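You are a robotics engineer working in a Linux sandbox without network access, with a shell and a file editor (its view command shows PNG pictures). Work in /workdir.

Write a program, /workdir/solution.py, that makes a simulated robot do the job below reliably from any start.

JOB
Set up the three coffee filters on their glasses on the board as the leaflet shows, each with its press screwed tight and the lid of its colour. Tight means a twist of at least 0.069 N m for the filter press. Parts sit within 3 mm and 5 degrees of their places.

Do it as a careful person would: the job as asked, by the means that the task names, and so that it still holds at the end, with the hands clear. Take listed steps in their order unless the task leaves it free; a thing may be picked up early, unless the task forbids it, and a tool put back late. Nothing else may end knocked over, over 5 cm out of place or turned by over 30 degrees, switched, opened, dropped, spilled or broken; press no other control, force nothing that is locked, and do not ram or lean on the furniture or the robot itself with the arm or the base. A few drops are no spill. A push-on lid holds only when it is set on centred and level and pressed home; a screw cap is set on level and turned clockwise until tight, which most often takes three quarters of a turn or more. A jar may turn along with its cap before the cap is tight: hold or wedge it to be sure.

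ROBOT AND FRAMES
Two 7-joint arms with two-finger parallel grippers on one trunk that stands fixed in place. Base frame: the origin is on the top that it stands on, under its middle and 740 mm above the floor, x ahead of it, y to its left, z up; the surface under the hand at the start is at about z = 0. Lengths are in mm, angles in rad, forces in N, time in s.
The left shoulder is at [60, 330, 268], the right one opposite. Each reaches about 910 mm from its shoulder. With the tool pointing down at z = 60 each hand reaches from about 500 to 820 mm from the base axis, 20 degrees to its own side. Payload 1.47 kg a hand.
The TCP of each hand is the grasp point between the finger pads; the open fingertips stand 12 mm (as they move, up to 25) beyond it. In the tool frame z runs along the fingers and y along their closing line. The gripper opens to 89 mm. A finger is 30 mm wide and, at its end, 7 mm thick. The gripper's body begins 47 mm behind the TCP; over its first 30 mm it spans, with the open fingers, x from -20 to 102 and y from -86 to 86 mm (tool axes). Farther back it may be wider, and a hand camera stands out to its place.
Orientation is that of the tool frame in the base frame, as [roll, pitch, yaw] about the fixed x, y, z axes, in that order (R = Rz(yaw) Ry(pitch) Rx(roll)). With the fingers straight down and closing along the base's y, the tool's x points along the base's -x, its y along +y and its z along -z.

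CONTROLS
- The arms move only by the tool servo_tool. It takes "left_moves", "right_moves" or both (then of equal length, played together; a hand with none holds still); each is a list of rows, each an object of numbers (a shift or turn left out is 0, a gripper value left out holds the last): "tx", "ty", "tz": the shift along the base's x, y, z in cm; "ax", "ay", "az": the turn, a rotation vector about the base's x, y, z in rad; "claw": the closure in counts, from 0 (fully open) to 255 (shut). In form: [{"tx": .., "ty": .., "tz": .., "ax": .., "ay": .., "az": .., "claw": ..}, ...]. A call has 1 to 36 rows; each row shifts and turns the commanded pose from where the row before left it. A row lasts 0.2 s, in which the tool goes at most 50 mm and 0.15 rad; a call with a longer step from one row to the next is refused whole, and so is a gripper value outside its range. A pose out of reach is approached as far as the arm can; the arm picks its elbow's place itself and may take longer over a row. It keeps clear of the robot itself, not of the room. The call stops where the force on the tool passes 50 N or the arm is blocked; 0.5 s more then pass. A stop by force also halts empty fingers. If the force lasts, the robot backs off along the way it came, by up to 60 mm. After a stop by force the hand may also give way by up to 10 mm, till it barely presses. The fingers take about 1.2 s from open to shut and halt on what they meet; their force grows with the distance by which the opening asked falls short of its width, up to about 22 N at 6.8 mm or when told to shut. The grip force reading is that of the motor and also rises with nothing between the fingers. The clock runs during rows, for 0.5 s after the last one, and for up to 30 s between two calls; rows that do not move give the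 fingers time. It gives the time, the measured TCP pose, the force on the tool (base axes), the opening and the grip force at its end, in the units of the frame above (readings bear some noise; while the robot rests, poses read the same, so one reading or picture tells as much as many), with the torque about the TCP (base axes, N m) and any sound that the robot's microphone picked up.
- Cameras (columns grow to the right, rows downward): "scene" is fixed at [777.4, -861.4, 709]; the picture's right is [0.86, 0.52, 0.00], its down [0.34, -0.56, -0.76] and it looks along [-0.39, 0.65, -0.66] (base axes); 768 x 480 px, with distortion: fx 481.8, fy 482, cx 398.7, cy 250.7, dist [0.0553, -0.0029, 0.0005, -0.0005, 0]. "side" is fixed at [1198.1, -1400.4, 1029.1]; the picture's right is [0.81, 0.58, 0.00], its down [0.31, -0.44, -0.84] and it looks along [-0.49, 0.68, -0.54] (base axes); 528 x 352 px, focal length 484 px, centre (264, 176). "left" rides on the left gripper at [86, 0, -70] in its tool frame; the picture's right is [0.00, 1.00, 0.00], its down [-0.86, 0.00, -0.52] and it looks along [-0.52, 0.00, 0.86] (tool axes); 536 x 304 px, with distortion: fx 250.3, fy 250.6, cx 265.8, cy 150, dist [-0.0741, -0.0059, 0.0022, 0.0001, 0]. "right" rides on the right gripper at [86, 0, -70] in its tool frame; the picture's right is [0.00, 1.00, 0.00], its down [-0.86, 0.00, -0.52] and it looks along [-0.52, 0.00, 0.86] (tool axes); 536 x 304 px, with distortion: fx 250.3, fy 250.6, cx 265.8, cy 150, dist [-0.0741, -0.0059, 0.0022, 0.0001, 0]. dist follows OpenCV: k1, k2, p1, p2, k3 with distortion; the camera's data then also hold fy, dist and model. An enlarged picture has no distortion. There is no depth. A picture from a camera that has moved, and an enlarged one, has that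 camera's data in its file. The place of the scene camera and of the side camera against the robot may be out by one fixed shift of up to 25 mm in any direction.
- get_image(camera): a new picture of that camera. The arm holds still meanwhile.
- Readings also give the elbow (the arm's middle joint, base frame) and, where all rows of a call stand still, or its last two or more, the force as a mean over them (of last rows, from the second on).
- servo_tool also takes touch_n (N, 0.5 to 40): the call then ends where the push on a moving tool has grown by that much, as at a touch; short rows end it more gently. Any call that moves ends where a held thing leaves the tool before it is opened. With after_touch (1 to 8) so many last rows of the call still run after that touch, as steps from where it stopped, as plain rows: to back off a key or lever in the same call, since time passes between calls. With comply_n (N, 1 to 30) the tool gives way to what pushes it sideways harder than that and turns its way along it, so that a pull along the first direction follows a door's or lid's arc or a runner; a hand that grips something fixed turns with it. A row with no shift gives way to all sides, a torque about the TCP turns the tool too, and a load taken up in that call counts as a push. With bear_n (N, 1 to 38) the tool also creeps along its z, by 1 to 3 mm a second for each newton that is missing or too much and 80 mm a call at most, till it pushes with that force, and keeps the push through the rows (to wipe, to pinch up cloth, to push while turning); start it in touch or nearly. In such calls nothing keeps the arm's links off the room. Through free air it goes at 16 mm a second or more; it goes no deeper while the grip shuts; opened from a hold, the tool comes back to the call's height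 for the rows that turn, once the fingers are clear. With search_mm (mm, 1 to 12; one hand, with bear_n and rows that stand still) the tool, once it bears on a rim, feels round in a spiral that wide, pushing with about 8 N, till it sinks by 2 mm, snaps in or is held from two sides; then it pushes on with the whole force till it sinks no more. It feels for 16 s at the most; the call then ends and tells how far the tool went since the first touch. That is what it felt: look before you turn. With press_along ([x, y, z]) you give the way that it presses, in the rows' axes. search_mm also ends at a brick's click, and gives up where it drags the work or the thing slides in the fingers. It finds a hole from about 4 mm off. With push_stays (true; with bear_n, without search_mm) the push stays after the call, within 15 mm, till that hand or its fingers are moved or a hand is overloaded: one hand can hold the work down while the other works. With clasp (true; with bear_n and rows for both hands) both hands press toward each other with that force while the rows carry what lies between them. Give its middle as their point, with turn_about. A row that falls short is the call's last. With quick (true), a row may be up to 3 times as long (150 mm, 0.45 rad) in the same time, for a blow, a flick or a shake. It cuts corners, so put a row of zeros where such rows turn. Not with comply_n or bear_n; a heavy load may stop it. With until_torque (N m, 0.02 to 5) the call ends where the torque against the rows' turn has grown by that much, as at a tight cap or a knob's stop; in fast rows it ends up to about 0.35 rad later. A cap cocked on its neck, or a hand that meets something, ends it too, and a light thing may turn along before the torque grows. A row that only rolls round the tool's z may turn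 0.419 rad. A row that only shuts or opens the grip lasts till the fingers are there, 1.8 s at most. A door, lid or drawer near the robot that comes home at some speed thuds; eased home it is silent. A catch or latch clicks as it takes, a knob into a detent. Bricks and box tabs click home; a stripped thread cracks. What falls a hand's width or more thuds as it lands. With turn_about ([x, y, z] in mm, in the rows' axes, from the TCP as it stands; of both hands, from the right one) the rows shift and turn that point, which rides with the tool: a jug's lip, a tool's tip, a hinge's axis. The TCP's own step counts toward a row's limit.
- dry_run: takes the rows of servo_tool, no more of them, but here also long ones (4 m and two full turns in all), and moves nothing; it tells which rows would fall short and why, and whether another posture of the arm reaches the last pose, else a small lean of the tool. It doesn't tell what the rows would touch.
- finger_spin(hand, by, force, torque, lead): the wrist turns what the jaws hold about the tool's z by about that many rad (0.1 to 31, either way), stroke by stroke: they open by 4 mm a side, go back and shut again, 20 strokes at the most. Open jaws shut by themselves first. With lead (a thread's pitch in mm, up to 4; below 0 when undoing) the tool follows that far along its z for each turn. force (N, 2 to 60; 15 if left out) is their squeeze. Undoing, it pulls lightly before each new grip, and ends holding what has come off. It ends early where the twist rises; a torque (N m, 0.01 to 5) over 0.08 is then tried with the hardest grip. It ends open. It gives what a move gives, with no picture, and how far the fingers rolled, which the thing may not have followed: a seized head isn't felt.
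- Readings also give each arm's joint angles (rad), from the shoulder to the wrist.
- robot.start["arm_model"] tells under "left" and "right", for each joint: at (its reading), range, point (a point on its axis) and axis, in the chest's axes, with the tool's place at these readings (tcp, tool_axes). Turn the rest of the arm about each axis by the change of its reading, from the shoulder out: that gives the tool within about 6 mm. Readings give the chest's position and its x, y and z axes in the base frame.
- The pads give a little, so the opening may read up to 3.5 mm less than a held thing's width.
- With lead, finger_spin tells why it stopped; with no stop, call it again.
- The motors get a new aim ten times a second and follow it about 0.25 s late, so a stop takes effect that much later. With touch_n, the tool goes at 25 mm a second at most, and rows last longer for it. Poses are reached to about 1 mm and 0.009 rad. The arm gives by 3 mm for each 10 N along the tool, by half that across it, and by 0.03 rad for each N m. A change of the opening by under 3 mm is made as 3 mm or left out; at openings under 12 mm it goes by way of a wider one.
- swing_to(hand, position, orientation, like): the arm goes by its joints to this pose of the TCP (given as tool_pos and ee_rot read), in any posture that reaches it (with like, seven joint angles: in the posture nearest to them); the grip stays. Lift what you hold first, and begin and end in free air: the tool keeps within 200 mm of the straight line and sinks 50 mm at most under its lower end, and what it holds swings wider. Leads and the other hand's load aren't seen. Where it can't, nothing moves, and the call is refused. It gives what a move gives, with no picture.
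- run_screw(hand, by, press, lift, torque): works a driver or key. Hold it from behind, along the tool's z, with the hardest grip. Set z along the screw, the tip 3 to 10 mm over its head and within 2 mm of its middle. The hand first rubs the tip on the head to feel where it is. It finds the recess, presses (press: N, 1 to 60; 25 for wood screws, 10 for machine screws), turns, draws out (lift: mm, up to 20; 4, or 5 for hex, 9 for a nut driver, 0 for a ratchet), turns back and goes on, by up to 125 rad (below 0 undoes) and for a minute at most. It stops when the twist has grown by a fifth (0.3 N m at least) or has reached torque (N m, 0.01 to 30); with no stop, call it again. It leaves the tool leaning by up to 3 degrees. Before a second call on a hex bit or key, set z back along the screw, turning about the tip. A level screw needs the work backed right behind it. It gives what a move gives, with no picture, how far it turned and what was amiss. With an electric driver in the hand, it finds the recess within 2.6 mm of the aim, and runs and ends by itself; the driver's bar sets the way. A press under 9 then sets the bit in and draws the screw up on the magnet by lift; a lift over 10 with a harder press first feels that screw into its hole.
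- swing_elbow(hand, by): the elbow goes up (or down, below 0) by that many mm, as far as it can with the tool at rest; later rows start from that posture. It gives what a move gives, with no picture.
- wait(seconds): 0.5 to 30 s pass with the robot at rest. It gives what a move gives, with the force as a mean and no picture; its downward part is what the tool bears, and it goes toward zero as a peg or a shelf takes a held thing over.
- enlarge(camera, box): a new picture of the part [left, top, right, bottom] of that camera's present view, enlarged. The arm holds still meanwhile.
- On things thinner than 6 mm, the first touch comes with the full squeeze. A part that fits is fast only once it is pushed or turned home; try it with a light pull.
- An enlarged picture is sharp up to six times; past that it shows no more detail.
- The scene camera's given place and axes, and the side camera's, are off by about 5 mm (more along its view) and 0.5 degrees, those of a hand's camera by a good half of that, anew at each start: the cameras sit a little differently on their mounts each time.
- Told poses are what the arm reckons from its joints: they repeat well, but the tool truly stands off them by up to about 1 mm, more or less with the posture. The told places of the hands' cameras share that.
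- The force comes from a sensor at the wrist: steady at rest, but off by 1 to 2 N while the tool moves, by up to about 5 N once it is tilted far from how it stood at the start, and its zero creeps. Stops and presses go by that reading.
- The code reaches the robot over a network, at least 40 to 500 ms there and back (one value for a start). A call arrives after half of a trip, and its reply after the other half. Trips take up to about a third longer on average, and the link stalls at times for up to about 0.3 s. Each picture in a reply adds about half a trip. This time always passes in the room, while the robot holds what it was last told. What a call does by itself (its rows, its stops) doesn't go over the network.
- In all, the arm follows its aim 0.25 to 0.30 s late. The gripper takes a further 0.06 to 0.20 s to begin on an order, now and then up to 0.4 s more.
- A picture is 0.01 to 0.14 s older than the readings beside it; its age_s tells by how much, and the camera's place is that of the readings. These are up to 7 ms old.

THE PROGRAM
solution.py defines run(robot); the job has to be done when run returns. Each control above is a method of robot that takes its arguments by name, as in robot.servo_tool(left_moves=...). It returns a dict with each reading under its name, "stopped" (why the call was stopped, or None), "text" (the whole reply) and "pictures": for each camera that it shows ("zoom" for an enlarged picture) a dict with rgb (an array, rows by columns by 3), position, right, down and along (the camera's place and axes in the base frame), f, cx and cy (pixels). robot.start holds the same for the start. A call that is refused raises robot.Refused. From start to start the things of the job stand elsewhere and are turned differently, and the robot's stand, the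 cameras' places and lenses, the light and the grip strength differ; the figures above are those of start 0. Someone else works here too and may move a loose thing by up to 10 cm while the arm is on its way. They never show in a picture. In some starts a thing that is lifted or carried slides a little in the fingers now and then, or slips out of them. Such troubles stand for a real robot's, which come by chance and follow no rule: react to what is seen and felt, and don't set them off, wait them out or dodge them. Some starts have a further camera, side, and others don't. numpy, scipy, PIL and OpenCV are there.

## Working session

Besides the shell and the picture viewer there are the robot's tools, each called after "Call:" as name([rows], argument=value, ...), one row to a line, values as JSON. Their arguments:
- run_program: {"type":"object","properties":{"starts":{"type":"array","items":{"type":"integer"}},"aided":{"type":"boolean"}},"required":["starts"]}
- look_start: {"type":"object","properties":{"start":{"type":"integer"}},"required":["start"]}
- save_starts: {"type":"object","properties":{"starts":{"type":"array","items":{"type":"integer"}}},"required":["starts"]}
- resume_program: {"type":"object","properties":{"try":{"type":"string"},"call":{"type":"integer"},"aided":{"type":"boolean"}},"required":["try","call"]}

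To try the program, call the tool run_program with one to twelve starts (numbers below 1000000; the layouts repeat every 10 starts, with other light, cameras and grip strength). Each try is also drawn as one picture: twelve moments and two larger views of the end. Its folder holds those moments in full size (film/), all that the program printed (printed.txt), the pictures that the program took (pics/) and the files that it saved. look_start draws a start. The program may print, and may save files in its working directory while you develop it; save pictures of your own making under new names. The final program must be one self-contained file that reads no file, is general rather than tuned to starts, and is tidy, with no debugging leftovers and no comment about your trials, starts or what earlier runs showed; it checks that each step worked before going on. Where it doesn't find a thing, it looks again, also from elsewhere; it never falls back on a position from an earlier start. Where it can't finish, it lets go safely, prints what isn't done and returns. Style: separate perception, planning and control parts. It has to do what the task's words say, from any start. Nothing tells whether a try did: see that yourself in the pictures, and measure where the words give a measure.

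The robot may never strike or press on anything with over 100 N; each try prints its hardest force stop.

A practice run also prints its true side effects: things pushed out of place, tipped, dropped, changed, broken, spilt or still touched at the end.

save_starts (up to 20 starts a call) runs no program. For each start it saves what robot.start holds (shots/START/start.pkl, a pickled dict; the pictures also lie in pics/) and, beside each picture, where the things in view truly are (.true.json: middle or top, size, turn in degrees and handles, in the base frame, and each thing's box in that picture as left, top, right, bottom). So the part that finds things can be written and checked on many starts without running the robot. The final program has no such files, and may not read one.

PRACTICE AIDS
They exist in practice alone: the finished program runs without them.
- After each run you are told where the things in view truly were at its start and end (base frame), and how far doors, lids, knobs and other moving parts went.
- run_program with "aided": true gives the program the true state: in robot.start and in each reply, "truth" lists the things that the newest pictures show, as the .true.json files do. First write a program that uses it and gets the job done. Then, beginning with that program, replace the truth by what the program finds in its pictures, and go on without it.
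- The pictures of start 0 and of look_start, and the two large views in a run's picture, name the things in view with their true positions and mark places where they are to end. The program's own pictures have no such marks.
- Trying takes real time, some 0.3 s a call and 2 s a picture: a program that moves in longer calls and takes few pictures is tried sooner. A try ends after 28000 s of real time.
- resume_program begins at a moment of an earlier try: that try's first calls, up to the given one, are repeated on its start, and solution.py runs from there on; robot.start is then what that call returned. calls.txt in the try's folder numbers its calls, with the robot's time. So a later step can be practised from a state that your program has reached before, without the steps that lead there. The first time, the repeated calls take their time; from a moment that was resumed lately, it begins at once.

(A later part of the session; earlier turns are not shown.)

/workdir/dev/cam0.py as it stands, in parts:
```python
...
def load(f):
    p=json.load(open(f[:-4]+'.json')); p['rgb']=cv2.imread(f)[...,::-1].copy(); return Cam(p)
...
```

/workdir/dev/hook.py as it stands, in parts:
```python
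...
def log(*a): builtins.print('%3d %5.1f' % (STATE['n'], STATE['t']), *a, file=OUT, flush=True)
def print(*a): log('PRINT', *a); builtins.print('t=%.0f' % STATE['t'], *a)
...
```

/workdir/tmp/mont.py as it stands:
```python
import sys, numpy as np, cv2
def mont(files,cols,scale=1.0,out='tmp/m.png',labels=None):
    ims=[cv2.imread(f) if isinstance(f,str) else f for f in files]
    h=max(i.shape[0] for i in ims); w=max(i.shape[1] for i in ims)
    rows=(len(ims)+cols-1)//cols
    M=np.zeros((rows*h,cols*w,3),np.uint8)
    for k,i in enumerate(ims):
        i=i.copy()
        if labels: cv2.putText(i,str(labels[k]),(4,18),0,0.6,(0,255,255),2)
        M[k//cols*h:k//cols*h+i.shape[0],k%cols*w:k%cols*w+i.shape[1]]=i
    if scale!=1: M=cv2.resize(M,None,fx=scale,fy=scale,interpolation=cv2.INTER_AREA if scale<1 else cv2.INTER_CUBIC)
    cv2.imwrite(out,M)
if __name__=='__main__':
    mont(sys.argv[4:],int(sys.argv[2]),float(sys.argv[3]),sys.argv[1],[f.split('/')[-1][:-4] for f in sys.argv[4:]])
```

View /workdir/runs/025_start1/film.png

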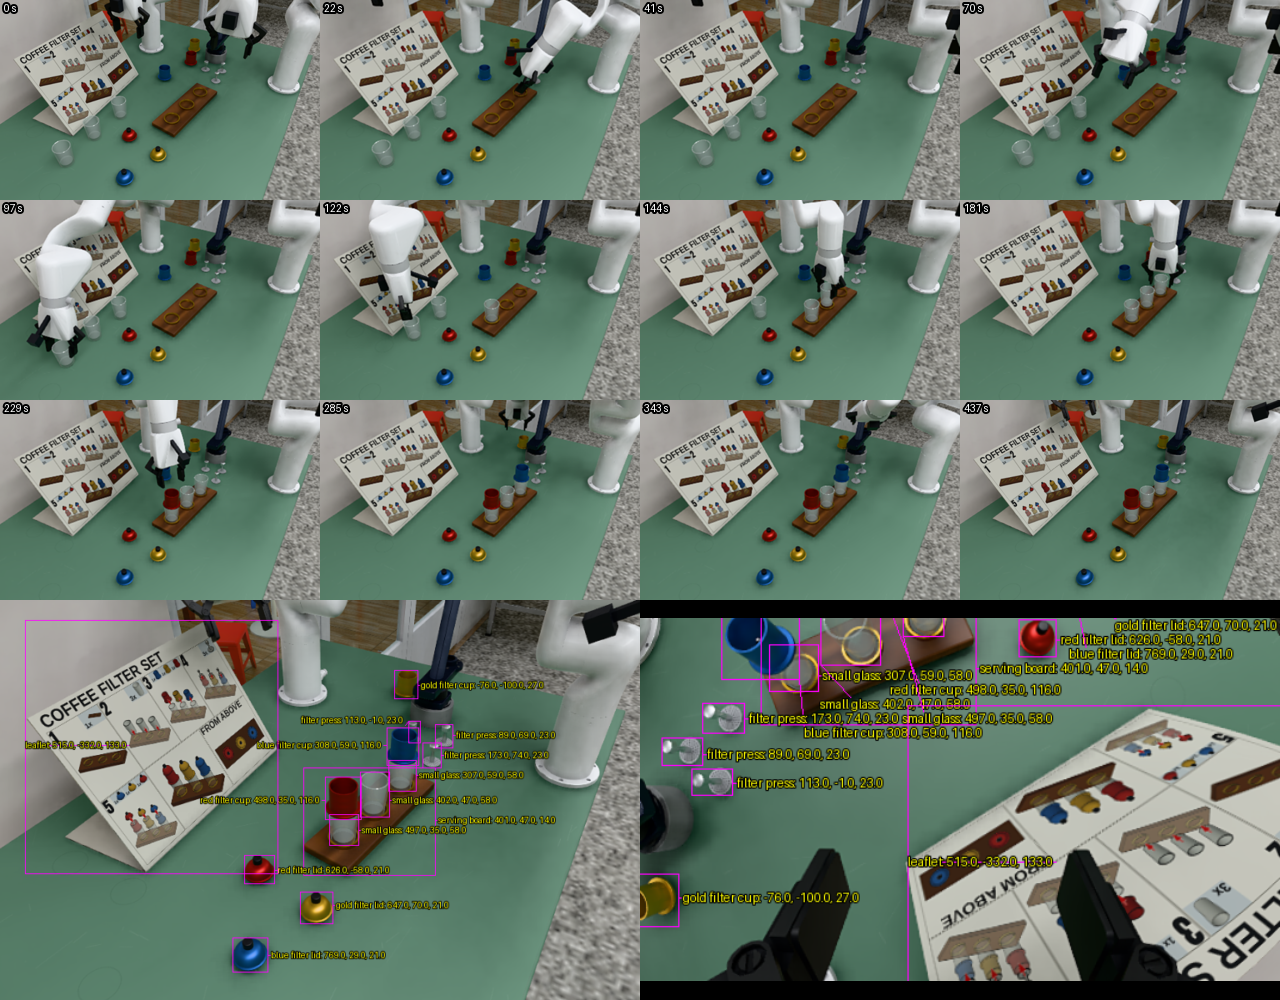

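```bash
cd /workdir && cat dev/moved.py dev/dry.py dev/lib.py; ls shots
```

```text
exec(open('dev/lib.py').read())
shape=SH[sys.argv[1]]; N=int(sys.argv[2]); Planner.LEAST=float(sys.argv[3]) if len(sys.argv)>3 else Planner.LEAST
rng=np.random.default_rng(0); res=[]
for n in range(10):
    st=start(n); arms={h:Arm(st['arm_model'][h],np.array([0,0,268.])) for h in HANDS}
    table=table_outline([View(p) for p in st['pictures'].values()])
    for it in range(N):
        w=true_world(layout_truth(n),table,np.zeros((1,3))); P=Planner(w,arms)
        for sh in STEPS[:STEPS.index(shape)]:
            w.loose=[p for p in w.loose if p.shape is not sh]
            for s in w.stations: s.stack.append(Thing(sh,'',s.seat(sh)))
        q={h:np.array(st[h+'_joint angles']) for h in HANDS}; rests={h:P.rest(h,q[h]) for h in HANDS}
        c=[p for p in w.loose if p.shape is shape]; g=c[it%len(c)]; f0=g.foot.copy()
        while True:
            g.foot=f0+rng.uniform(35,100)*heading(rng.uniform(0,7))
            if distance_to(w.bodies([g])[:-1]+[upright_cylinder(a.shoulder,64,335) for a in arms.values()],g.foot+10*UP)>shape.radius+15: break
        w.loose=[p for p in w.loose if p.shape is not shape or p is g]
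        t=time.time(); r=P.transfer([(g,s) for s in w.stations if g.colour in('pale',s.colour)][:1],rests,rests,'right')
        res.append(r[0].merit if r else -99)
        if not r or r[0].merit<5: print(n,g,f0[:2],'->',g.foot[:2].round(),r and (r[0].side,round(np.degrees(r[0].hold.tilt)),round(r[0].merit)),'reach %.0f'%min(np.linalg.norm((g.foot-a.shoulder)[:2]) for a in arms.values()),'t %.1f'%(time.time()-t),flush=True)
res=np.array(res); print(shape.name,'fail %.3f'%(res==-99).mean(),'tight %.3f'%(res<5).mean(),len(res))
exec(open('dev/lib.py').read())
def dry(n):
    st=start(n); arms={h:Arm(st['arm_model'][h],np.array([0,0,268.])) for h in HANDS}
    table=table_outline([View(p) for m in(n,n+10) for p in start(m)['pictures'].values()])
    w=true_world(layout_truth(n),table,np.zeros((1,3))); P=Planner(w,arms)
    q={h:np.array(st[h+'_joint angles']) for h in HANDS}
    rests={h:P.rest(h,q[h]) for h in HANDS}; q=dict(rests); busy='left'
    print('layout',n,len(w.loose),{h:arms[h].pose(rests[h])[0].round() for h in HANDS})
    for shape in STEPS:
        while True:
            todo=[s for s in w.stations if not s.holds(shape)]
            if not todo: break
            parts=sorted([p for p in w.loose if p.shape is shape],key=lambda p:-min(np.linalg.norm(p.foot-a.shoulder) for a in arms.values()))
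            moves=[(p,s) for s in todo for p in parts if p.colour in('pale',s.colour)]
            t=time.time(); r=P.transfer(moves,q,rests,busy)
            if not r: print('   FAIL',shape.name,[p.foot for p in parts]); [s.stack.append(Thing(shape,'',s.seat(shape))) for s in todo]; w.loose=[p for p in w.loose if p not in parts]; break
            pick,s=r; t1=time.time()-t; side=pick.side; oq=rests[other(side)]; r0=1
            if side!=busy: r0=P.space(busy,q[side]).route(q[busy],oq); q[busy]=oq; busy=side
            r1=P.space(side,oq,open_gap(shape)).route(q[side],pick.posture)
            pos,ax=pick.hold.tool_pose(pick.part.foot,pick.yaw); sp=P.space(side,oq,shape.width,without=[pick.part])
            q1,_=sp.slide(pick.posture[None],pos-arms[side].pose(pick.posture)[0]); q1,_=sp.slide(q1,UNSEAT*UP+pick.lift); q1=q1[0]
            w.loose.remove(pick.part)
            pl=P.place(side,q1,oq,pick.hold,s.seat(shape),s.stack)
            r2=P.space(side,oq,shape.width,pick.hold).route(q1,pl.posture)
            pos,ax=pick.hold.tool_pose(s.seat(shape),pl.yaw)
            q[side]=sp.slide(pl.posture[None],pos+UP*60-arms[side].pose(pl.posture)[0])[0][0]
            s.stack.append(replace(pick.part,foot=s.seat(shape)))
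            print('  %-10s %s %-5s tilt %3.0f merit %5.1f %5.1f lift %s routes %s  t %.1f %.1f'%(pick.part,pick.part.foot[:2],side,np.degrees(pick.hold.tilt),pick.merit,pl.merit,'up' if pick.lift[2]>69 else 'ax',[r if r in(None,1) else len(r) for r in(r0,r1,r2)],t1,time.time()-t),end='')
            if shape is PRESS:
                tr=P.turning(side,q[side],oq,s); print('  stroke',tr and (round(tr[2],1),tr[0]),end='')
            print(flush=True)
for n in map(int,sys.argv[1:]): dry(n)
import sys,glob,json,pickle,time,os
for f in sorted(glob.glob('/workdir/src/*.py')): exec(compile(open(f).read(),f,'exec'))
sys.path.insert(0,'/workdir/dev'); sys.path.insert(0,'/workdir/tmp')
from layouts import truth
from mont import mont
np.set_printoptions(precision=2,suppress=True,linewidth=200)
def start(n): return pickle.load(open(f'/workdir/shots/{n}/start.pkl','rb'))
def loadview(f):
    p=json.load(open(f[:-4]+'.json')); p['rgb']=cv2.imread(f)[...,::-1].copy(); return View(p)
SH={'glass':GLASS,'cup':CUP,'press':PRESS,'lid':LID}
def as_thing(t):
    w=t['name'].split(); sh=SH.get(w[-1])
    return sh and Thing(sh,w[0] if w[0] in COLOURS else 'pale',np.array([*t['centre'][:2],t['foot_top_z'][0]],float))
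def true_world(T,table,air):
    w=World(table,air,unknown_below=0)
    for t in T:
        c=np.array(t['centre'])*[1,1,0]; y=np.radians(t['yaw'])
        if t['name']=='leaflet': w.leaflet=Leaflet(c-96*heading(y+np.pi/2),y)
        elif t['name']=='serving board': w.stations=[Station([Thing(RING,'gold',c+UP*20+k*95*heading(y))],col) for k,col in zip((-1,0,1),COLOURS)]
        else: w.loose.append(as_thing(t))
    return w
def layout_truth(n):
    T={}
    for m in (n%10,n%10+10):
        for t in truth(m): T[(t['name'],tuple(np.round(np.array(t['centre'])/1)))]=t
    out=[]
    for t in T.values():
        if not any(u['name']==t['name'] and np.linalg.norm(np.subtract(u['centre'],t['centre']))<10 for u in out): out.append(t)
    return out
0
1
10
11
12
13
14
15
16
17
18
19
2
3
4
5
6
7
8
9
```

```bash
cd /workdir && awk '/>> screw/{c++} c==1' runs/025_start2/out.txt | head -130 | cut -c1-200
```

```text
228 336.4 >> screw cpu 23
229 338.9    r servo  [480.4 -19.5 233.8] F [ 0.1  0.  -0.1] Tz 0.00 gap 0.0  
230 342.0    r swing  [481.7 -19.  224.5] F [0.1 0.1 0.2] Tz 0.01 gap 0.0  
232 343.3 fit  red cup moved [0.6 0.4 0. ] tilt 0.0 match 0.68 err [ 1.9 -0.2  0. ] tilt 0
233 344.9    r servo  [481.2 -19.3 189. ] F [ 0.2 -0.2  0.2] Tz 0.00 gap 0.0  
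234 346.8    r servo {'touch_n': 3} [481.4 -19.2 184. ] F [-0.3 -0.2  0.9] Tz 0.01 gap 0.0 stopped in row 5 (right hand): the force on the tool changed by as much as was asked; the commanded pose now 
235 348.2    r servo {'bear_n': 9.0} [482.1 -18.9 183.8] F [-1.3 -0.6 10.2] Tz 0.00 gap 0.0  
236 352.1    r servo {'bear_n': 9, 'until_torque': 0.035} [480.3 -18.4 183.3] F [0.1 0.5 0. ] Tz 0.01 gap 0.0 stopped in row 10 (right hand): the torque grew by the amount asked; the commanded pose is
237 353.2    r servo  [481.6 -18.1 188.1] F [ 0.2  0.1 -0.3] Tz 0.00 gap 0.0  
238 355.4    r servo  [481.8 -18.4 187.9] F [ 0.4  0.2 -0.1] Tz 0.00 gap 0.0  
239 357.1    r servo {'touch_n': 3} [482.1 -17.9 183.5] F [0.2 0.  0.8] Tz 0.01 gap 0.0 stopped in row 5 (right hand): the force on the tool changed by as much as was asked; the commanded pose now l 
240 358.5    r servo {'bear_n': 9.0} [481.5 -18.8 183.3] F [0.8 1.4 8.3] Tz 0.00 gap 0.0  
241 360.6    r servo {'bear_n': 9, 'until_torque': 0.035} [481.4 -20.2 183.2] F [0.1 0.  0.7] Tz 0.01 gap 0.0 stopped in row 6 (right hand): the torque grew by the amount asked; the commanded pose is 
242 361.6    r servo  [482.8 -20.4 187.5] F [ 0.1  0.2 -0.3] Tz 0.00 gap 0.0  
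243 363.4    r servo  [482.5 -20.4 188.2] F [0.6 0.3 0.1] Tz 0.01 gap 0.0  
244 364.5    r servo  [482.5 -20.3 188.1] F [ 0.2  0.2 -0.1] Tz 0.01 gap 0.0  
245 366.4    r servo {'touch_n': 3} [483.  -20.1 183.1] F [ 0.  -0.1  0.6] Tz 0.01 gap 0.0 stopped in row 5 (right hand): the force on the tool changed by as much as was asked; the commanded pose now 
246 367.9    r servo {'bear_n': 9.0} [482.5 -20.  183.1] F [ 1.  -1.   8.5] Tz 0.02 gap 0.0  
247 369.3    r servo {'bear_n': 9, 'until_torque': 0.035} [482.9 -20.3 183.1] F [ 0.3 -0.3  0.6] Tz 0.01 gap 0.0 stopped in row 4 (right hand): the torque grew by the amount asked; the commanded pose 
248 370.3    r servo  [482.5 -20.2 188.7] F [ 0.4  0.  -0.1] Tz 0.00 gap 0.0  
249 371.5    r servo  [482.2 -20.1 188.3] F [ 0.2  0.  -0.2] Tz 0.01 gap 0.0  
250 373.5    r servo {'touch_n': 3} [482.5 -20.3 183.1] F [ 0.1 -0.1  0.7] Tz 0.01 gap 0.0 stopped in row 6 (right hand): the force on the tool changed by as much as was asked; the commanded pose now 
251 374.9    r servo {'bear_n': 9.0} [481.9 -19.4 183.1] F [ 0.5 -1.7  8.4] Tz 0.01 gap 0.0  
252 376.4    r servo {'bear_n': 9, 'until_torque': 0.035} [481.7 -18.9 183.1] F [ 0.1 -0.1 -0.1] Tz 0.01 gap 0.0 stopped in row 3 (right hand): the torque grew by the amount asked; the commanded pose 
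253 377.4    r servo  [481.4 -19.2 188.7] F [ 0.3  0.1 -0.3] Tz 0.01 gap 0.0  
254 378.7    r servo  [481.7 -19.5 188.3] F [ 0.  -0.2 -0.3] Tz 0.00 gap 0.0  
255 380.6    r servo {'touch_n': 3} [481.9 -19.2 183.1] F [ 0.2 -0.4  0.6] Tz 0.01 gap 0.0 stopped in row 5 (right hand): the force on the tool changed by as much as was asked; the commanded pose now 
256 382.0    r servo {'bear_n': 9.0} [482.4 -18.5 182.9] F [-0.7 -1.1  9.8] Tz 0.01 gap 0.0  
257 385.3    r servo {'bear_n': 9, 'until_torque': 0.035} [481.3 -19.3 182.9] F [ 0.4 -0.2 -0.3] Tz 0.00 gap 0.0 stopped in row 9 (right hand): the torque grew by the amount asked; the commanded pose 
258 386.3    r servo  [482.1 -18.4 188.4] F [ 0.1 -0.2 -0.3] Tz 0.00 gap 0.0  
259 388.3    r servo  [482.6 -18.5 188.2] F [ 0.1 -0.1 -0.1] Tz 0.00 gap 0.0  
260 390.4    r servo {'touch_n': 3} [483.1 -18.3 182.8] F [ 0.2 -0.4  0.5] Tz 0.01 gap 0.0 stopped in row 6 (right hand): the force on the tool changed by as much as was asked; the commanded pose now 
261 391.9    r servo {'bear_n': 9.0} [482.1 -18.5 182.6] F [1.  0.4 8. ] Tz 0.02 gap 0.0  
262 393.1    r servo {'bear_n': 9, 'until_torque': 0.035} [482.5 -19.3 182.8] F [ 0.2 -0.2  0.6] Tz 0.01 gap 0.0 stopped in row 3 (right hand): the torque grew by the amount asked; the commanded pose 
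263 394.1    r servo  [482.3 -19.7 187.8] F [ 0.2  0.  -0.2] Tz 0.01 gap 0.0  
264 395.2    r servo  [482.5 -19.9 188. ] F [ 0.4 -0.1  0. ] Tz 0.00 gap 0.0  
265 397.1    r servo {'touch_n': 3} [483.5 -19.7 182.7] F [ 0.1 -0.1  0.6] Tz 0.02 gap 0.0 stopped in row 6 (right hand): the force on the tool changed by as much as was asked; the commanded pose now 
266 398.6    r servo {'bear_n': 9.0} [482.3 -19.6 182.8] F [ 0.8 -1.3  9.4] Tz 0.02 gap 0.0  
267 400.1    r servo {'bear_n': 9, 'until_torque': 0.035} [481.4 -19.3 182.6] F [ 0.6 -0.2 -0.2] Tz 0.02 gap 0.0 stopped in row 4 (right hand): the torque grew by the amount asked; the commanded pose 
268 401.1    r servo  [480.9 -18.9 188.5] F [ 0.   0.  -0.4] Tz 0.01 gap 0.0  
269 402.5    r servo  [480.9 -19.1 188.4] F [ 0.2 -0.2 -0.3] Tz 0.01 gap 0.0  
270 404.4    r servo {'touch_n': 3} [480.8 -18.9 182.8] F [ 0.3 -0.2  0.5] Tz 0.01 gap 0.0 stopped in row 5 (right hand): the force on the tool changed by as much as was asked; the commanded pose now 
271 405.8    r servo {'bear_n': 9.0} [481.8 -18.7 182.7] F [-1.1 -0.5  9.9] Tz 0.01 gap 0.0  
272 407.3    r servo {'bear_n': 18.0} [481.8 -19.  182.5] F [-1.9 -0.5 16.8] Tz 0.03 gap 0.0  
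273 408.7    r servo {'bear_n': 27.0} [482.6 -18.5 182.4] F [-3.  -2.1 26.6] Tz 0.03 gap 0.0  
274 410.1    r servo {'bear_n': 27} [482.2 -19.  182.3] F [-2.5 -1.4 26.1] Tz 0.02 gap 0.0  
275 417.0    r servo {'bear_n': 27, 'until_torque': 0.11} [481.8 -19.6 182.4] F [-3.  -2.6 26.8] Tz 0.02 gap 0.0  
276 418.5    r servo  [481.  -18.4 182.5] F [ 0.5 -0.4  2.4] Tz 0.02 gap 0.0  
277 419.6    r servo  [481.7 -18.8 187.7] F [ 0.  -0.1 -0.5] Tz 0.01 gap 0.0  
278 421.0    r servo  [481.5 -18.7 187.6] F [0.3 0.  0. ] Tz 0.01 gap 0.0  
279 422.9    r servo {'touch_n': 3} [481.8 -18.4 182.5] F [-0.1 -0.3  0.4] Tz 0.02 gap 0.0 stopped in row 6 (right hand): the force on the tool changed by as much as was asked; the commanded pose now 
280 424.3    r servo {'bear_n': 9.0} [481.9 -18.8 182.3] F [-0.6 -0.2  9.8] Tz 0.01 gap 0.0  
281 425.8    r servo {'bear_n': 9, 'until_torque': 0.035} [481.3 -19.3 182.4] F [ 0.2 -0.2  0.1] Tz 0.02 gap 0.0 stopped in row 4 (right hand): the torque grew by the amount asked; the commanded pose 
282 426.8    r servo  [482.6 -19.8 187.9] F [ 0.2  0.  -0.3] Tz 0.01 gap 0.0  
283 428.2    r servo  [482.9 -19.6 188.1] F [ 0.4  0.  -0.2] Tz 0.01 gap 0.0  
284 430.3    r servo {'touch_n': 3} [483.3 -20.  182.5] F [0.1 0.2 0.2] Tz 0.01 gap 0.0 stopped in row 6 (right hand): the force on the tool changed by as much as was asked; the commanded pose now l 
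285 431.7    r servo {'bear_n': 8.0} [482.7 -19.6 182.3] F [ 1.1 -0.9  7.7] Tz 0.02 gap 0.0  
286 433.2    r servo {'bear_n': 16.0} [482.5 -19.2 182.2] F [ 1.2 -1.9 14.2] Tz 0.02 gap 0.0  
287 434.6    r servo {'bear_n': 24.0} [482.  -18.6 182. ] F [ 0.7 -3.  22.8] Tz 0.01 gap 0.0  
288 436.0    r servo {'bear_n': 32.0} [482.1 -18.4 181.8] F [-0.1 -3.  31.4] Tz 0.01 gap 0.0  
289 437.4    r servo {'bear_n': 32} [482.3 -18.6 181.8] F [-0.6 -2.8 31.6] Tz 0.02 gap 0.0  
290 444.3    r servo {'bear_n': 32, 'until_torque': 0.11} [480.1 -19.9 181.7] F [-3.  -3.5 30.7] Tz 0.04 gap 0.0  
291 445.7    r servo  [482.3 -19.4 182.5] F [ 0.2 -0.1  0.7] Tz 0.02 gap 0.0  
292 446.7    r servo  [482.2 -19.3 188. ] F [ 0.4  0.1 -0.2] Tz 0.01 gap 0.0  
293 448.4    r servo  [482.  -19.2 187.7] F [-0.1 -0.2  0. ] Tz 0.03 gap 0.0  
294 450.4    r servo {'touch_n': 3} [482.8 -18.7 182.1] F [ 0.3 -0.1  0.7] Tz 0.02 gap 0.0 stopped in row 7 (right hand): the force on the tool changed by as much as was asked; the commanded pose now 
295 451.9    r servo {'bear_n': 9.0} [482.4 -19.1 181.9] F [ 0.1 -0.4  9.2] Tz 0.02 gap 0.0  
296 453.4    r servo {'bear_n': 9, 'until_torque': 0.035} [482.5 -19.7 182.2] F [ 0.5  0.3 -0.1] Tz 0.02 gap 0.0 stopped in row 3 (right hand): the torque grew by the amount asked; the commanded pose 
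297 454.4    r servo  [481.3 -18.2 188.4] F [ 0.3  0.2 -0.2] Tz 0.02 gap 0.0  
298 455.7    r servo  [481.7 -17.3 188.2] F [ 0.4  0.1 -0.1] Tz 0.02 gap 0.0  
299 456.7    r servo  [482.4 -19.7 188.3] F [ 0.4  0.1 -0.2] Tz 0.01 gap 0.0  
300 458.8    r servo {'touch_n': 3} [481.6 -19.5 181.8] F [0.4 0.2 0.5] Tz 0.01 gap 0.0 stopped in row 6 (right hand): the force on the tool changed by as much as was asked; the commanded pose now l 
301 460.2    r servo {'bear_n': 9.0} [482.1 -19.3 181.8] F [-1.2 -0.4 10. ] Tz 0.02 gap 0.0  
302 461.6    r servo {'bear_n': 18.0} [481.8 -19.2 181.7] F [-1.2 -1.2 16.8] Tz 0.02 gap 0.0  
303 463.0    r servo {'bear_n': 27.0} [482.4 -18.8 181.7] F [-2.5 -1.8 25.5] Tz 0.03 gap 0.0  
304 464.5    r servo {'bear_n': 36.0} [482.  -18.9 181.5] F [-3.1 -2.7 35.2] Tz 0.02 gap 0.0  
305 465.9    r servo {'bear_n': 36} [482.4 -18.8 181.7] F [-3.4 -2.6 36.8] Tz 0.03 gap 0.0  
306 472.7    r servo {'bear_n': 36, 'until_torque': 0.11} [481.2 -19.2 181.9] F [-4.4 -3.7 36.8] Tz 0.03 gap 0.0  
307 474.1    r servo  [481.2 -19.2 182.3] F [ 0.  -0.3  2.7] Tz 0.01 gap 0.0  
308 475.1    r servo  [482.1 -19.8 187.3] F [ 0.3  0.2 -0.4] Tz 0.01 gap 0.0  
309 476.5    r servo  [481.8 -19.8 187. ] F [ 0.3  0.5 -0.4] Tz 0.02 gap 0.0  
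310 477.9    r servo  [482.4 -19.3 223.6] F [0.5 0.3 0. ] Tz 0.01 gap 0.0  
310 477.9 PRINT Setback: the press does not come tight
310 477.9 >> let_go cpu 23
311 479.5    r servo  [482.2 -19.1 223.3] F [ 0.5  0.2 -0.2] Tz 0.01 gap 29.9  
312 482.7    r servo {'touch_n': 8} [481.6 -19.1 282.9] F [ 0.4  0.2 -0.4] Tz 0.01 gap 29.9  
312 482.7 >> find_parts cpu 23
312 482.7 chart 
312 482.7 >> explore cpu 23
313 484.9    l swing  [350.2 248.1 282.2] F [ 0.2 -0.1 -0.6] Tz -0.02 gap 88.9  
315 486.2 chart press 16,118 0.78/1.0 | press 144,122 0.78/1.0 | red lid 656,106 0.74/1.0 | blue lid 812,66 0.69/0.8 | gold lid 668,-2 0.63/0.9
315 486.2 >> explore cpu 24
316 488.8    l swing  [470.3 256.7 315.8] F [-0.2 -0.2 -0.9] Tz 0.02 gap 88.9  
318 490.1 chart press 144,122 0.88/2.0 | press 16,118 0.86/2.0 | blue lid 812,66 0.81/1.8 | red lid 656,106 0.80/2.0 | gold lid 668,-2 0.71/1.9
318 490.1 parts [('press', [144.0, 122.0]), ('press', [16.0, 118.0]), ('blue lid', [812.0, 66.0]), ('red lid', [656.0, 106.0]), ('gold lid', [668.0, -2.0])]
```

```bash
cd /workdir && cat > dev/screwlog.py <<'EOF'
import pickle,sys,numpy as np,re
for d in sys.argv[1:]:
    LOG,_=pickle.load(open(d+'/log.pkl','rb')); print('==',d)
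    line=''
    for i,(s,c,k,r) in enumerate(LOG):
        if 'until_torque' in k:
            rows=k[s+'_moves']; m=re.search(r'row (\d+)',r['stopped'] or '')
            pr=[t for t in r.get('truth',[]) if t['name'].endswith(('press','cup'))and t['centre'][2]>100 and np.hypot(*(np.array(t['centre'][:2])-r[s+'_tool_pos'][:2]))<20]
            print(i+1,s[0],'N',k['bear_n'],'T',k['until_torque'],'rows',len(rows),'x%.2f'%rows[0]['az'],'stop',m and m.group(1),'z',r[s+'_tool_pos'][2],'Tq',r[s+'_wrist_torque'],[(t['name'][-5:],t['yaw'],t['centre'][2]) for t in pr])
EOF
python3 dev/screwlog.py runs/025_start2 | head -70; python3 - <<'EOF'
import pickle
LOG,_=pickle.load(open('/workdir/runs/025_start2/log.pkl','rb'))
print(LOG[235][3]['text'])
EOF
```

```text
== runs/025_start2
236 r N 9 T 0.035 rows 14 x-0.33 stop 10 z 183.3 Tq [-0.08, 0.04, 0.01] [('r cup', 132.0, 116.0), ('press', 47.0, 136.0)]
241 r N 9 T 0.035 rows 14 x-0.33 stop 6 z 183.2 Tq [-0.03, 0.07, 0.01] [('r cup', 131.0, 116.0), ('press', -48.0, 136.0)]
247 r N 9 T 0.035 rows 14 x-0.33 stop 4 z 183.1 Tq [0.0, 0.08, 0.01] [('r cup', 131.0, 116.0), ('press', -90.0, 136.0)]
252 r N 9 T 0.035 rows 14 x-0.33 stop 3 z 183.1 Tq [-0.01, 0.03, 0.01] [('r cup', 129.0, 116.0), ('press', -129.0, 136.0)]
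257 r N 9 T 0.035 rows 14 x-0.33 stop 9 z 182.9 Tq [0.0, 0.07, 0.0] [('r cup', 129.0, 116.0), ('press', 91.0, 136.0)]
262 r N 9 T 0.035 rows 14 x-0.33 stop 3 z 182.8 Tq [-0.02, 0.01, 0.01] [('r cup', 136.0, 116.0), ('press', 68.0, 135.0)]
267 r N 9 T 0.035 rows 14 x-0.33 stop 4 z 182.6 Tq [0.01, 0.09, 0.02] [('r cup', 135.0, 116.0), ('press', 15.0, 135.0)]
275 r N 27 T 0.11 rows 30 x-0.04 stop None z 182.4 Tq [-0.26, 0.29, 0.02] [('r cup', 134.0, 116.0), ('press', -53.0, 135.0)]
281 r N 9 T 0.035 rows 14 x-0.33 stop 4 z 182.4 Tq [0.0, 0.05, 0.02] [('r cup', 135.0, 116.0), ('press', -100.0, 135.0)]
290 r N 32 T 0.11 rows 30 x-0.04 stop None z 181.7 Tq [-0.21, 0.27, 0.04] [('r cup', 134.0, 116.0), ('press', -169.0, 135.0)]
296 r N 9 T 0.035 rows 14 x-0.33 stop 3 z 182.2 Tq [-0.06, 0.08, 0.02] [('r cup', 134.0, 116.0), ('press', 150.0, 135.0)]
306 r N 36 T 0.11 rows 30 x-0.04 stop None z 181.9 Tq [-0.31, 0.34, 0.03] [('r cup', 133.0, 116.0), ('press', 81.0, 135.0)]
328 r N 9 T 0.035 rows 14 x-0.33 stop 13 z 181.4 Tq [-0.03, 0.08, 0.02] [('r cup', 128.0, 116.0), ('press', -134.0, 134.0)]
333 r N 9 T 0.035 rows 14 x-0.33 stop 2 z 181.4 Tq [-0.04, 0.08, 0.02] [('r cup', 126.0, 116.0), ('press', -137.0, 134.0)]
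338 r N 9 T 0.035 rows 14 x-0.33 stop 2 z 181.6 Tq [-0.04, 0.04, 0.02] [('r cup', 109.0, 116.0), ('press', -154.0, 134.0)]
343 r N 9 T 0.035 rows 14 x-0.33 stop 2 z 181.6 Tq [-0.05, 0.07, 0.01] [('r cup', 91.0, 116.0), ('press', -171.0, 134.0)]
349 r N 9 T 0.035 rows 14 x-0.33 stop 2 z 181.5 Tq [-0.05, 0.08, 0.02] [('r cup', 83.0, 116.0), ('press', -180.0, 134.0)]
354 r N 9 T 0.035 rows 14 x-0.33 stop 2 z 181.4 Tq [-0.05, 0.1, 0.02] [('r cup', 82.0, 116.0), ('press', 180.0, 134.0)]
360 r N 9 T 0.035 rows 14 x-0.33 stop 2 z 181.5 Tq [-0.06, 0.08, 0.02] [('r cup', 81.0, 116.0), ('press', 178.0, 134.0)]
365 r N 9 T 0.035 rows 14 x-0.33 stop 2 z 181.7 Tq [-0.05, 0.1, 0.02] [('r cup', 70.0, 116.0), ('press', 167.0, 134.0)]
374 r N 27 T 0.11 rows 30 x-0.04 stop 3 z 181.6 Tq [-0.06, 0.08, 0.02] [('r cup', 70.0, 116.0), ('press', 163.0, 134.0)]
414 r N 9 T 0.035 rows 14 x-0.33 stop None z 183.6 Tq [0.01, 0.11, 0.01] [('r cup', 90.0, 116.0), ('press', -137.0, 136.0)]
420 r N 9 T 0.035 rows 14 x-0.33 stop 4 z 183.0 Tq [-0.05, 0.09, 0.01] [('r cup', 90.0, 116.0), ('press', 162.0, 136.0)]
425 r N 9 T 0.035 rows 14 x-0.33 stop 5 z 182.9 Tq [-0.08, 0.09, 0.01] [('r cup', 91.0, 116.0), ('press', 91.0, 136.0)]
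430 r N 9 T 0.035 rows 14 x-0.33 stop 7 z 183.0 Tq [-0.06, 0.07, 0.02] [('r cup', 91.0, 116.0), ('press', -23.0, 135.0)]
435 r N 9 T 0.035 rows 14 x-0.33 stop 6 z 182.5 Tq [-0.08, 0.05, 0.02] [('r cup', 93.0, 116.0), ('press', -104.0, 135.0)]
441 r N 9 T 0.035 rows 14 x-0.33 stop 3 z 182.7 Tq [-0.06, 0.11, 0.02] [('r cup', 92.0, 116.0), ('press', -129.0, 135.0)]
449 r N 27 T 0.11 rows 30 x-0.04 stop None z 181.9 Tq [-0.17, 0.23, 0.03] [('r cup', 91.0, 116.0), ('press', 163.0, 135.0)]
455 r N 9 T 0.035 rows 14 x-0.33 stop 3 z 182.4 Tq [-0.06, 0.06, 0.02] [('r cup', 92.0, 116.0), ('press', 135.0, 135.0)]
464 r N 32 T 0.11 rows 30 x-0.04 stop None z 181.7 Tq [-0.17, 0.22, 0.03] [('r cup', 91.0, 116.0), ('press', 67.0, 135.0)]
470 r N 9 T 0.035 rows 14 x-0.33 stop 8 z 181.8 Tq [-0.04, 0.07, 0.01] [('r cup', 91.0, 116.0), ('press', -64.0, 135.0)]
479 r N 36 T 0.11 rows 30 x-0.04 stop None z 181.4 Tq [-0.21, 0.27, 0.03] [('r cup', 90.0, 116.0), ('press', -133.0, 134.0)]
510 r N 9 T 0.035 rows 14 x-0.33 stop 6 z 181.6 Tq [-0.03, 0.09, 0.01] [('r cup', 89.0, 116.0), ('press', 140.0, 134.0)]
515 r N 9 T 0.035 rows 14 x-0.33 stop 3 z 181.6 Tq [-0.07, 0.07, 0.02] [('r cup', 89.0, 116.0), ('press', 135.0, 134.0)]
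521 r N 9 T 0.035 rows 14 x-0.33 stop 2 z 181.5 Tq [-0.09, 0.1, 0.0] [('r cup', 88.0, 116.0), ('press', 135.0, 134.0)]
527 r N 9 T 0.035 rows 14 x-0.33 stop 2 z 181.4 Tq [-0.07, 0.07, 0.01] [('r cup', 93.0, 116.0), ('press', 139.0, 134.0)]
533 r N 9 T 0.035 rows 14 x-0.33 stop 2 z 181.4 Tq [-0.08, 0.08, 0.01] [('r cup', 76.0, 116.0), ('press', 122.0, 134.0)]
539 r N 9 T 0.035 rows 14 x-0.33 stop 3 z 181.3 Tq [-0.05, 0.09, 0.01] [('r cup', 54.0, 116.0), ('press', 100.0, 134.0)]
545 r N 9 T 0.035 rows 14 x-0.33 stop 2 z 181.3 Tq [-0.05, 0.11, 0.01] [('r cup', 45.0, 116.0), ('press', 92.0, 134.0)]
550 r N 9 T 0.035 rows 14 x-0.33 stop 2 z 181.5 Tq [-0.04, 0.07, 0.02] [('r cup', 45.0, 116.0), ('press', 91.0, 134.0)]
556 r N 9 T 0.035 rows 14 x-0.33 stop 2 z 181.3 Tq [-0.07, 0.08, 0.01] [('r cup', 51.0, 116.0), ('press', 97.0, 134.0)]
561 r N 9 T 0.035 rows 14 x-0.33 stop 2 z 181.6 Tq [-0.08, 0.1, 0.02] [('r cup', 51.0, 116.0), ('press', 96.0, 134.0)]
570 r N 27 T 0.11 rows 30 x-0.04 stop 3 z 181.5 Tq [-0.08, 0.08, 0.01] [('r cup', 51.0, 116.0), ('press', 93.0, 134.0)]
609 r N 9 T 0.035 rows 14 x-0.33 stop 4 z 183.7 Tq [-0.08, 0.08, 0.02] [('r cup', 121.0, 116.0), ('press', 114.0, 136.0)]
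614 r N 9 T 0.035 rows 14 x-0.33 stop 3 z 183.5 Tq [-0.05, 0.05, 0.02] [('r cup', 122.0, 116.0), ('press', 86.0, 136.0)]
620 r N 9 T 0.035 rows 14 x-0.33 stop 3 z 183.4 Tq [-0.05, 0.05, 0.01] [('r cup', 134.0, 116.0), ('press', 66.0, 136.0)]
625 r N 9 T 0.035 rows 14 x-0.33 stop 14 z 183.2 Tq [-0.06, 0.04, 0.01] [('r cup', 134.0, 116.0), ('press', 168.0, 136.0)]
630 r N 9 T 0.035 rows 14 x-0.33 stop None z 182.7 Tq [-0.05, 0.06, 0.03] [('r cup', 131.0, 116.0), ('press', -95.0, 135.0)]
636 r N 9 T 0.035 rows 14 x-0.33 stop None z 182.1 Tq [-0.08, 0.09, 0.02] [('r cup', 131.0, 116.0), ('press', 2.0, 135.0)]
642 r N 9 T 0.035 rows 14 x-0.33 stop 9 z 182.1 Tq [-0.06, 0.04, 0.01] [('r cup', 133.0, 116.0), ('press', -137.0, 134.0)]
650 r N 27 T 0.11 rows 30 x-0.04 stop 17 z 181.6 Tq [-0.06, 0.05, 0.0] [('r cup', 130.0, 116.0), ('press', -173.0, 134.0)]
time_s: 352.1
left_tool_pos: [329.9, 329.9, 480.2]
left_ee_rot: [-3.141, 0.002, -2.002]
left_ft_force: [-0.2, -0.4, -0.1]
left_wrist_torque: [0.03, -0.05, 0.01]
left_finger_gap: 88.9
left_grip_force: 0.1
left_joint angles: [-0.01, -0.545, 0.007, 1.796, 0.003, 1.89, -2.005]
left_elbow: [-47.0, 328.0, 546.0]
right_tool_pos: [480.3, -18.4, 183.3]
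right_ee_rot: [-3.138, 0.001, -0.269]
right_ft_force: [0.1, 0.5, 0.0]
right_wrist_torque: [-0.08, 0.04, 0.01]
right_finger_gap: 0.0
right_grip_force: 22.2
right_joint angles: [0.784, 0.22, -0.159, 1.904, 0.045, 1.021, 0.874]
right_elbow: [147.1, -255.1, 542.6]
right joints allow a turn about the tool's z of: [2.269, -4.014]
chest position: [-0.1, 0.0, 267.9]
chest axes: [[1.0, 0.0, 0.0], [0.0, 1.0, 0.0], [0.0, 0.0, 1.0]]
stopped in row 10 (right hand): the torque grew by the amount asked; the commanded pose is now the measured one
```

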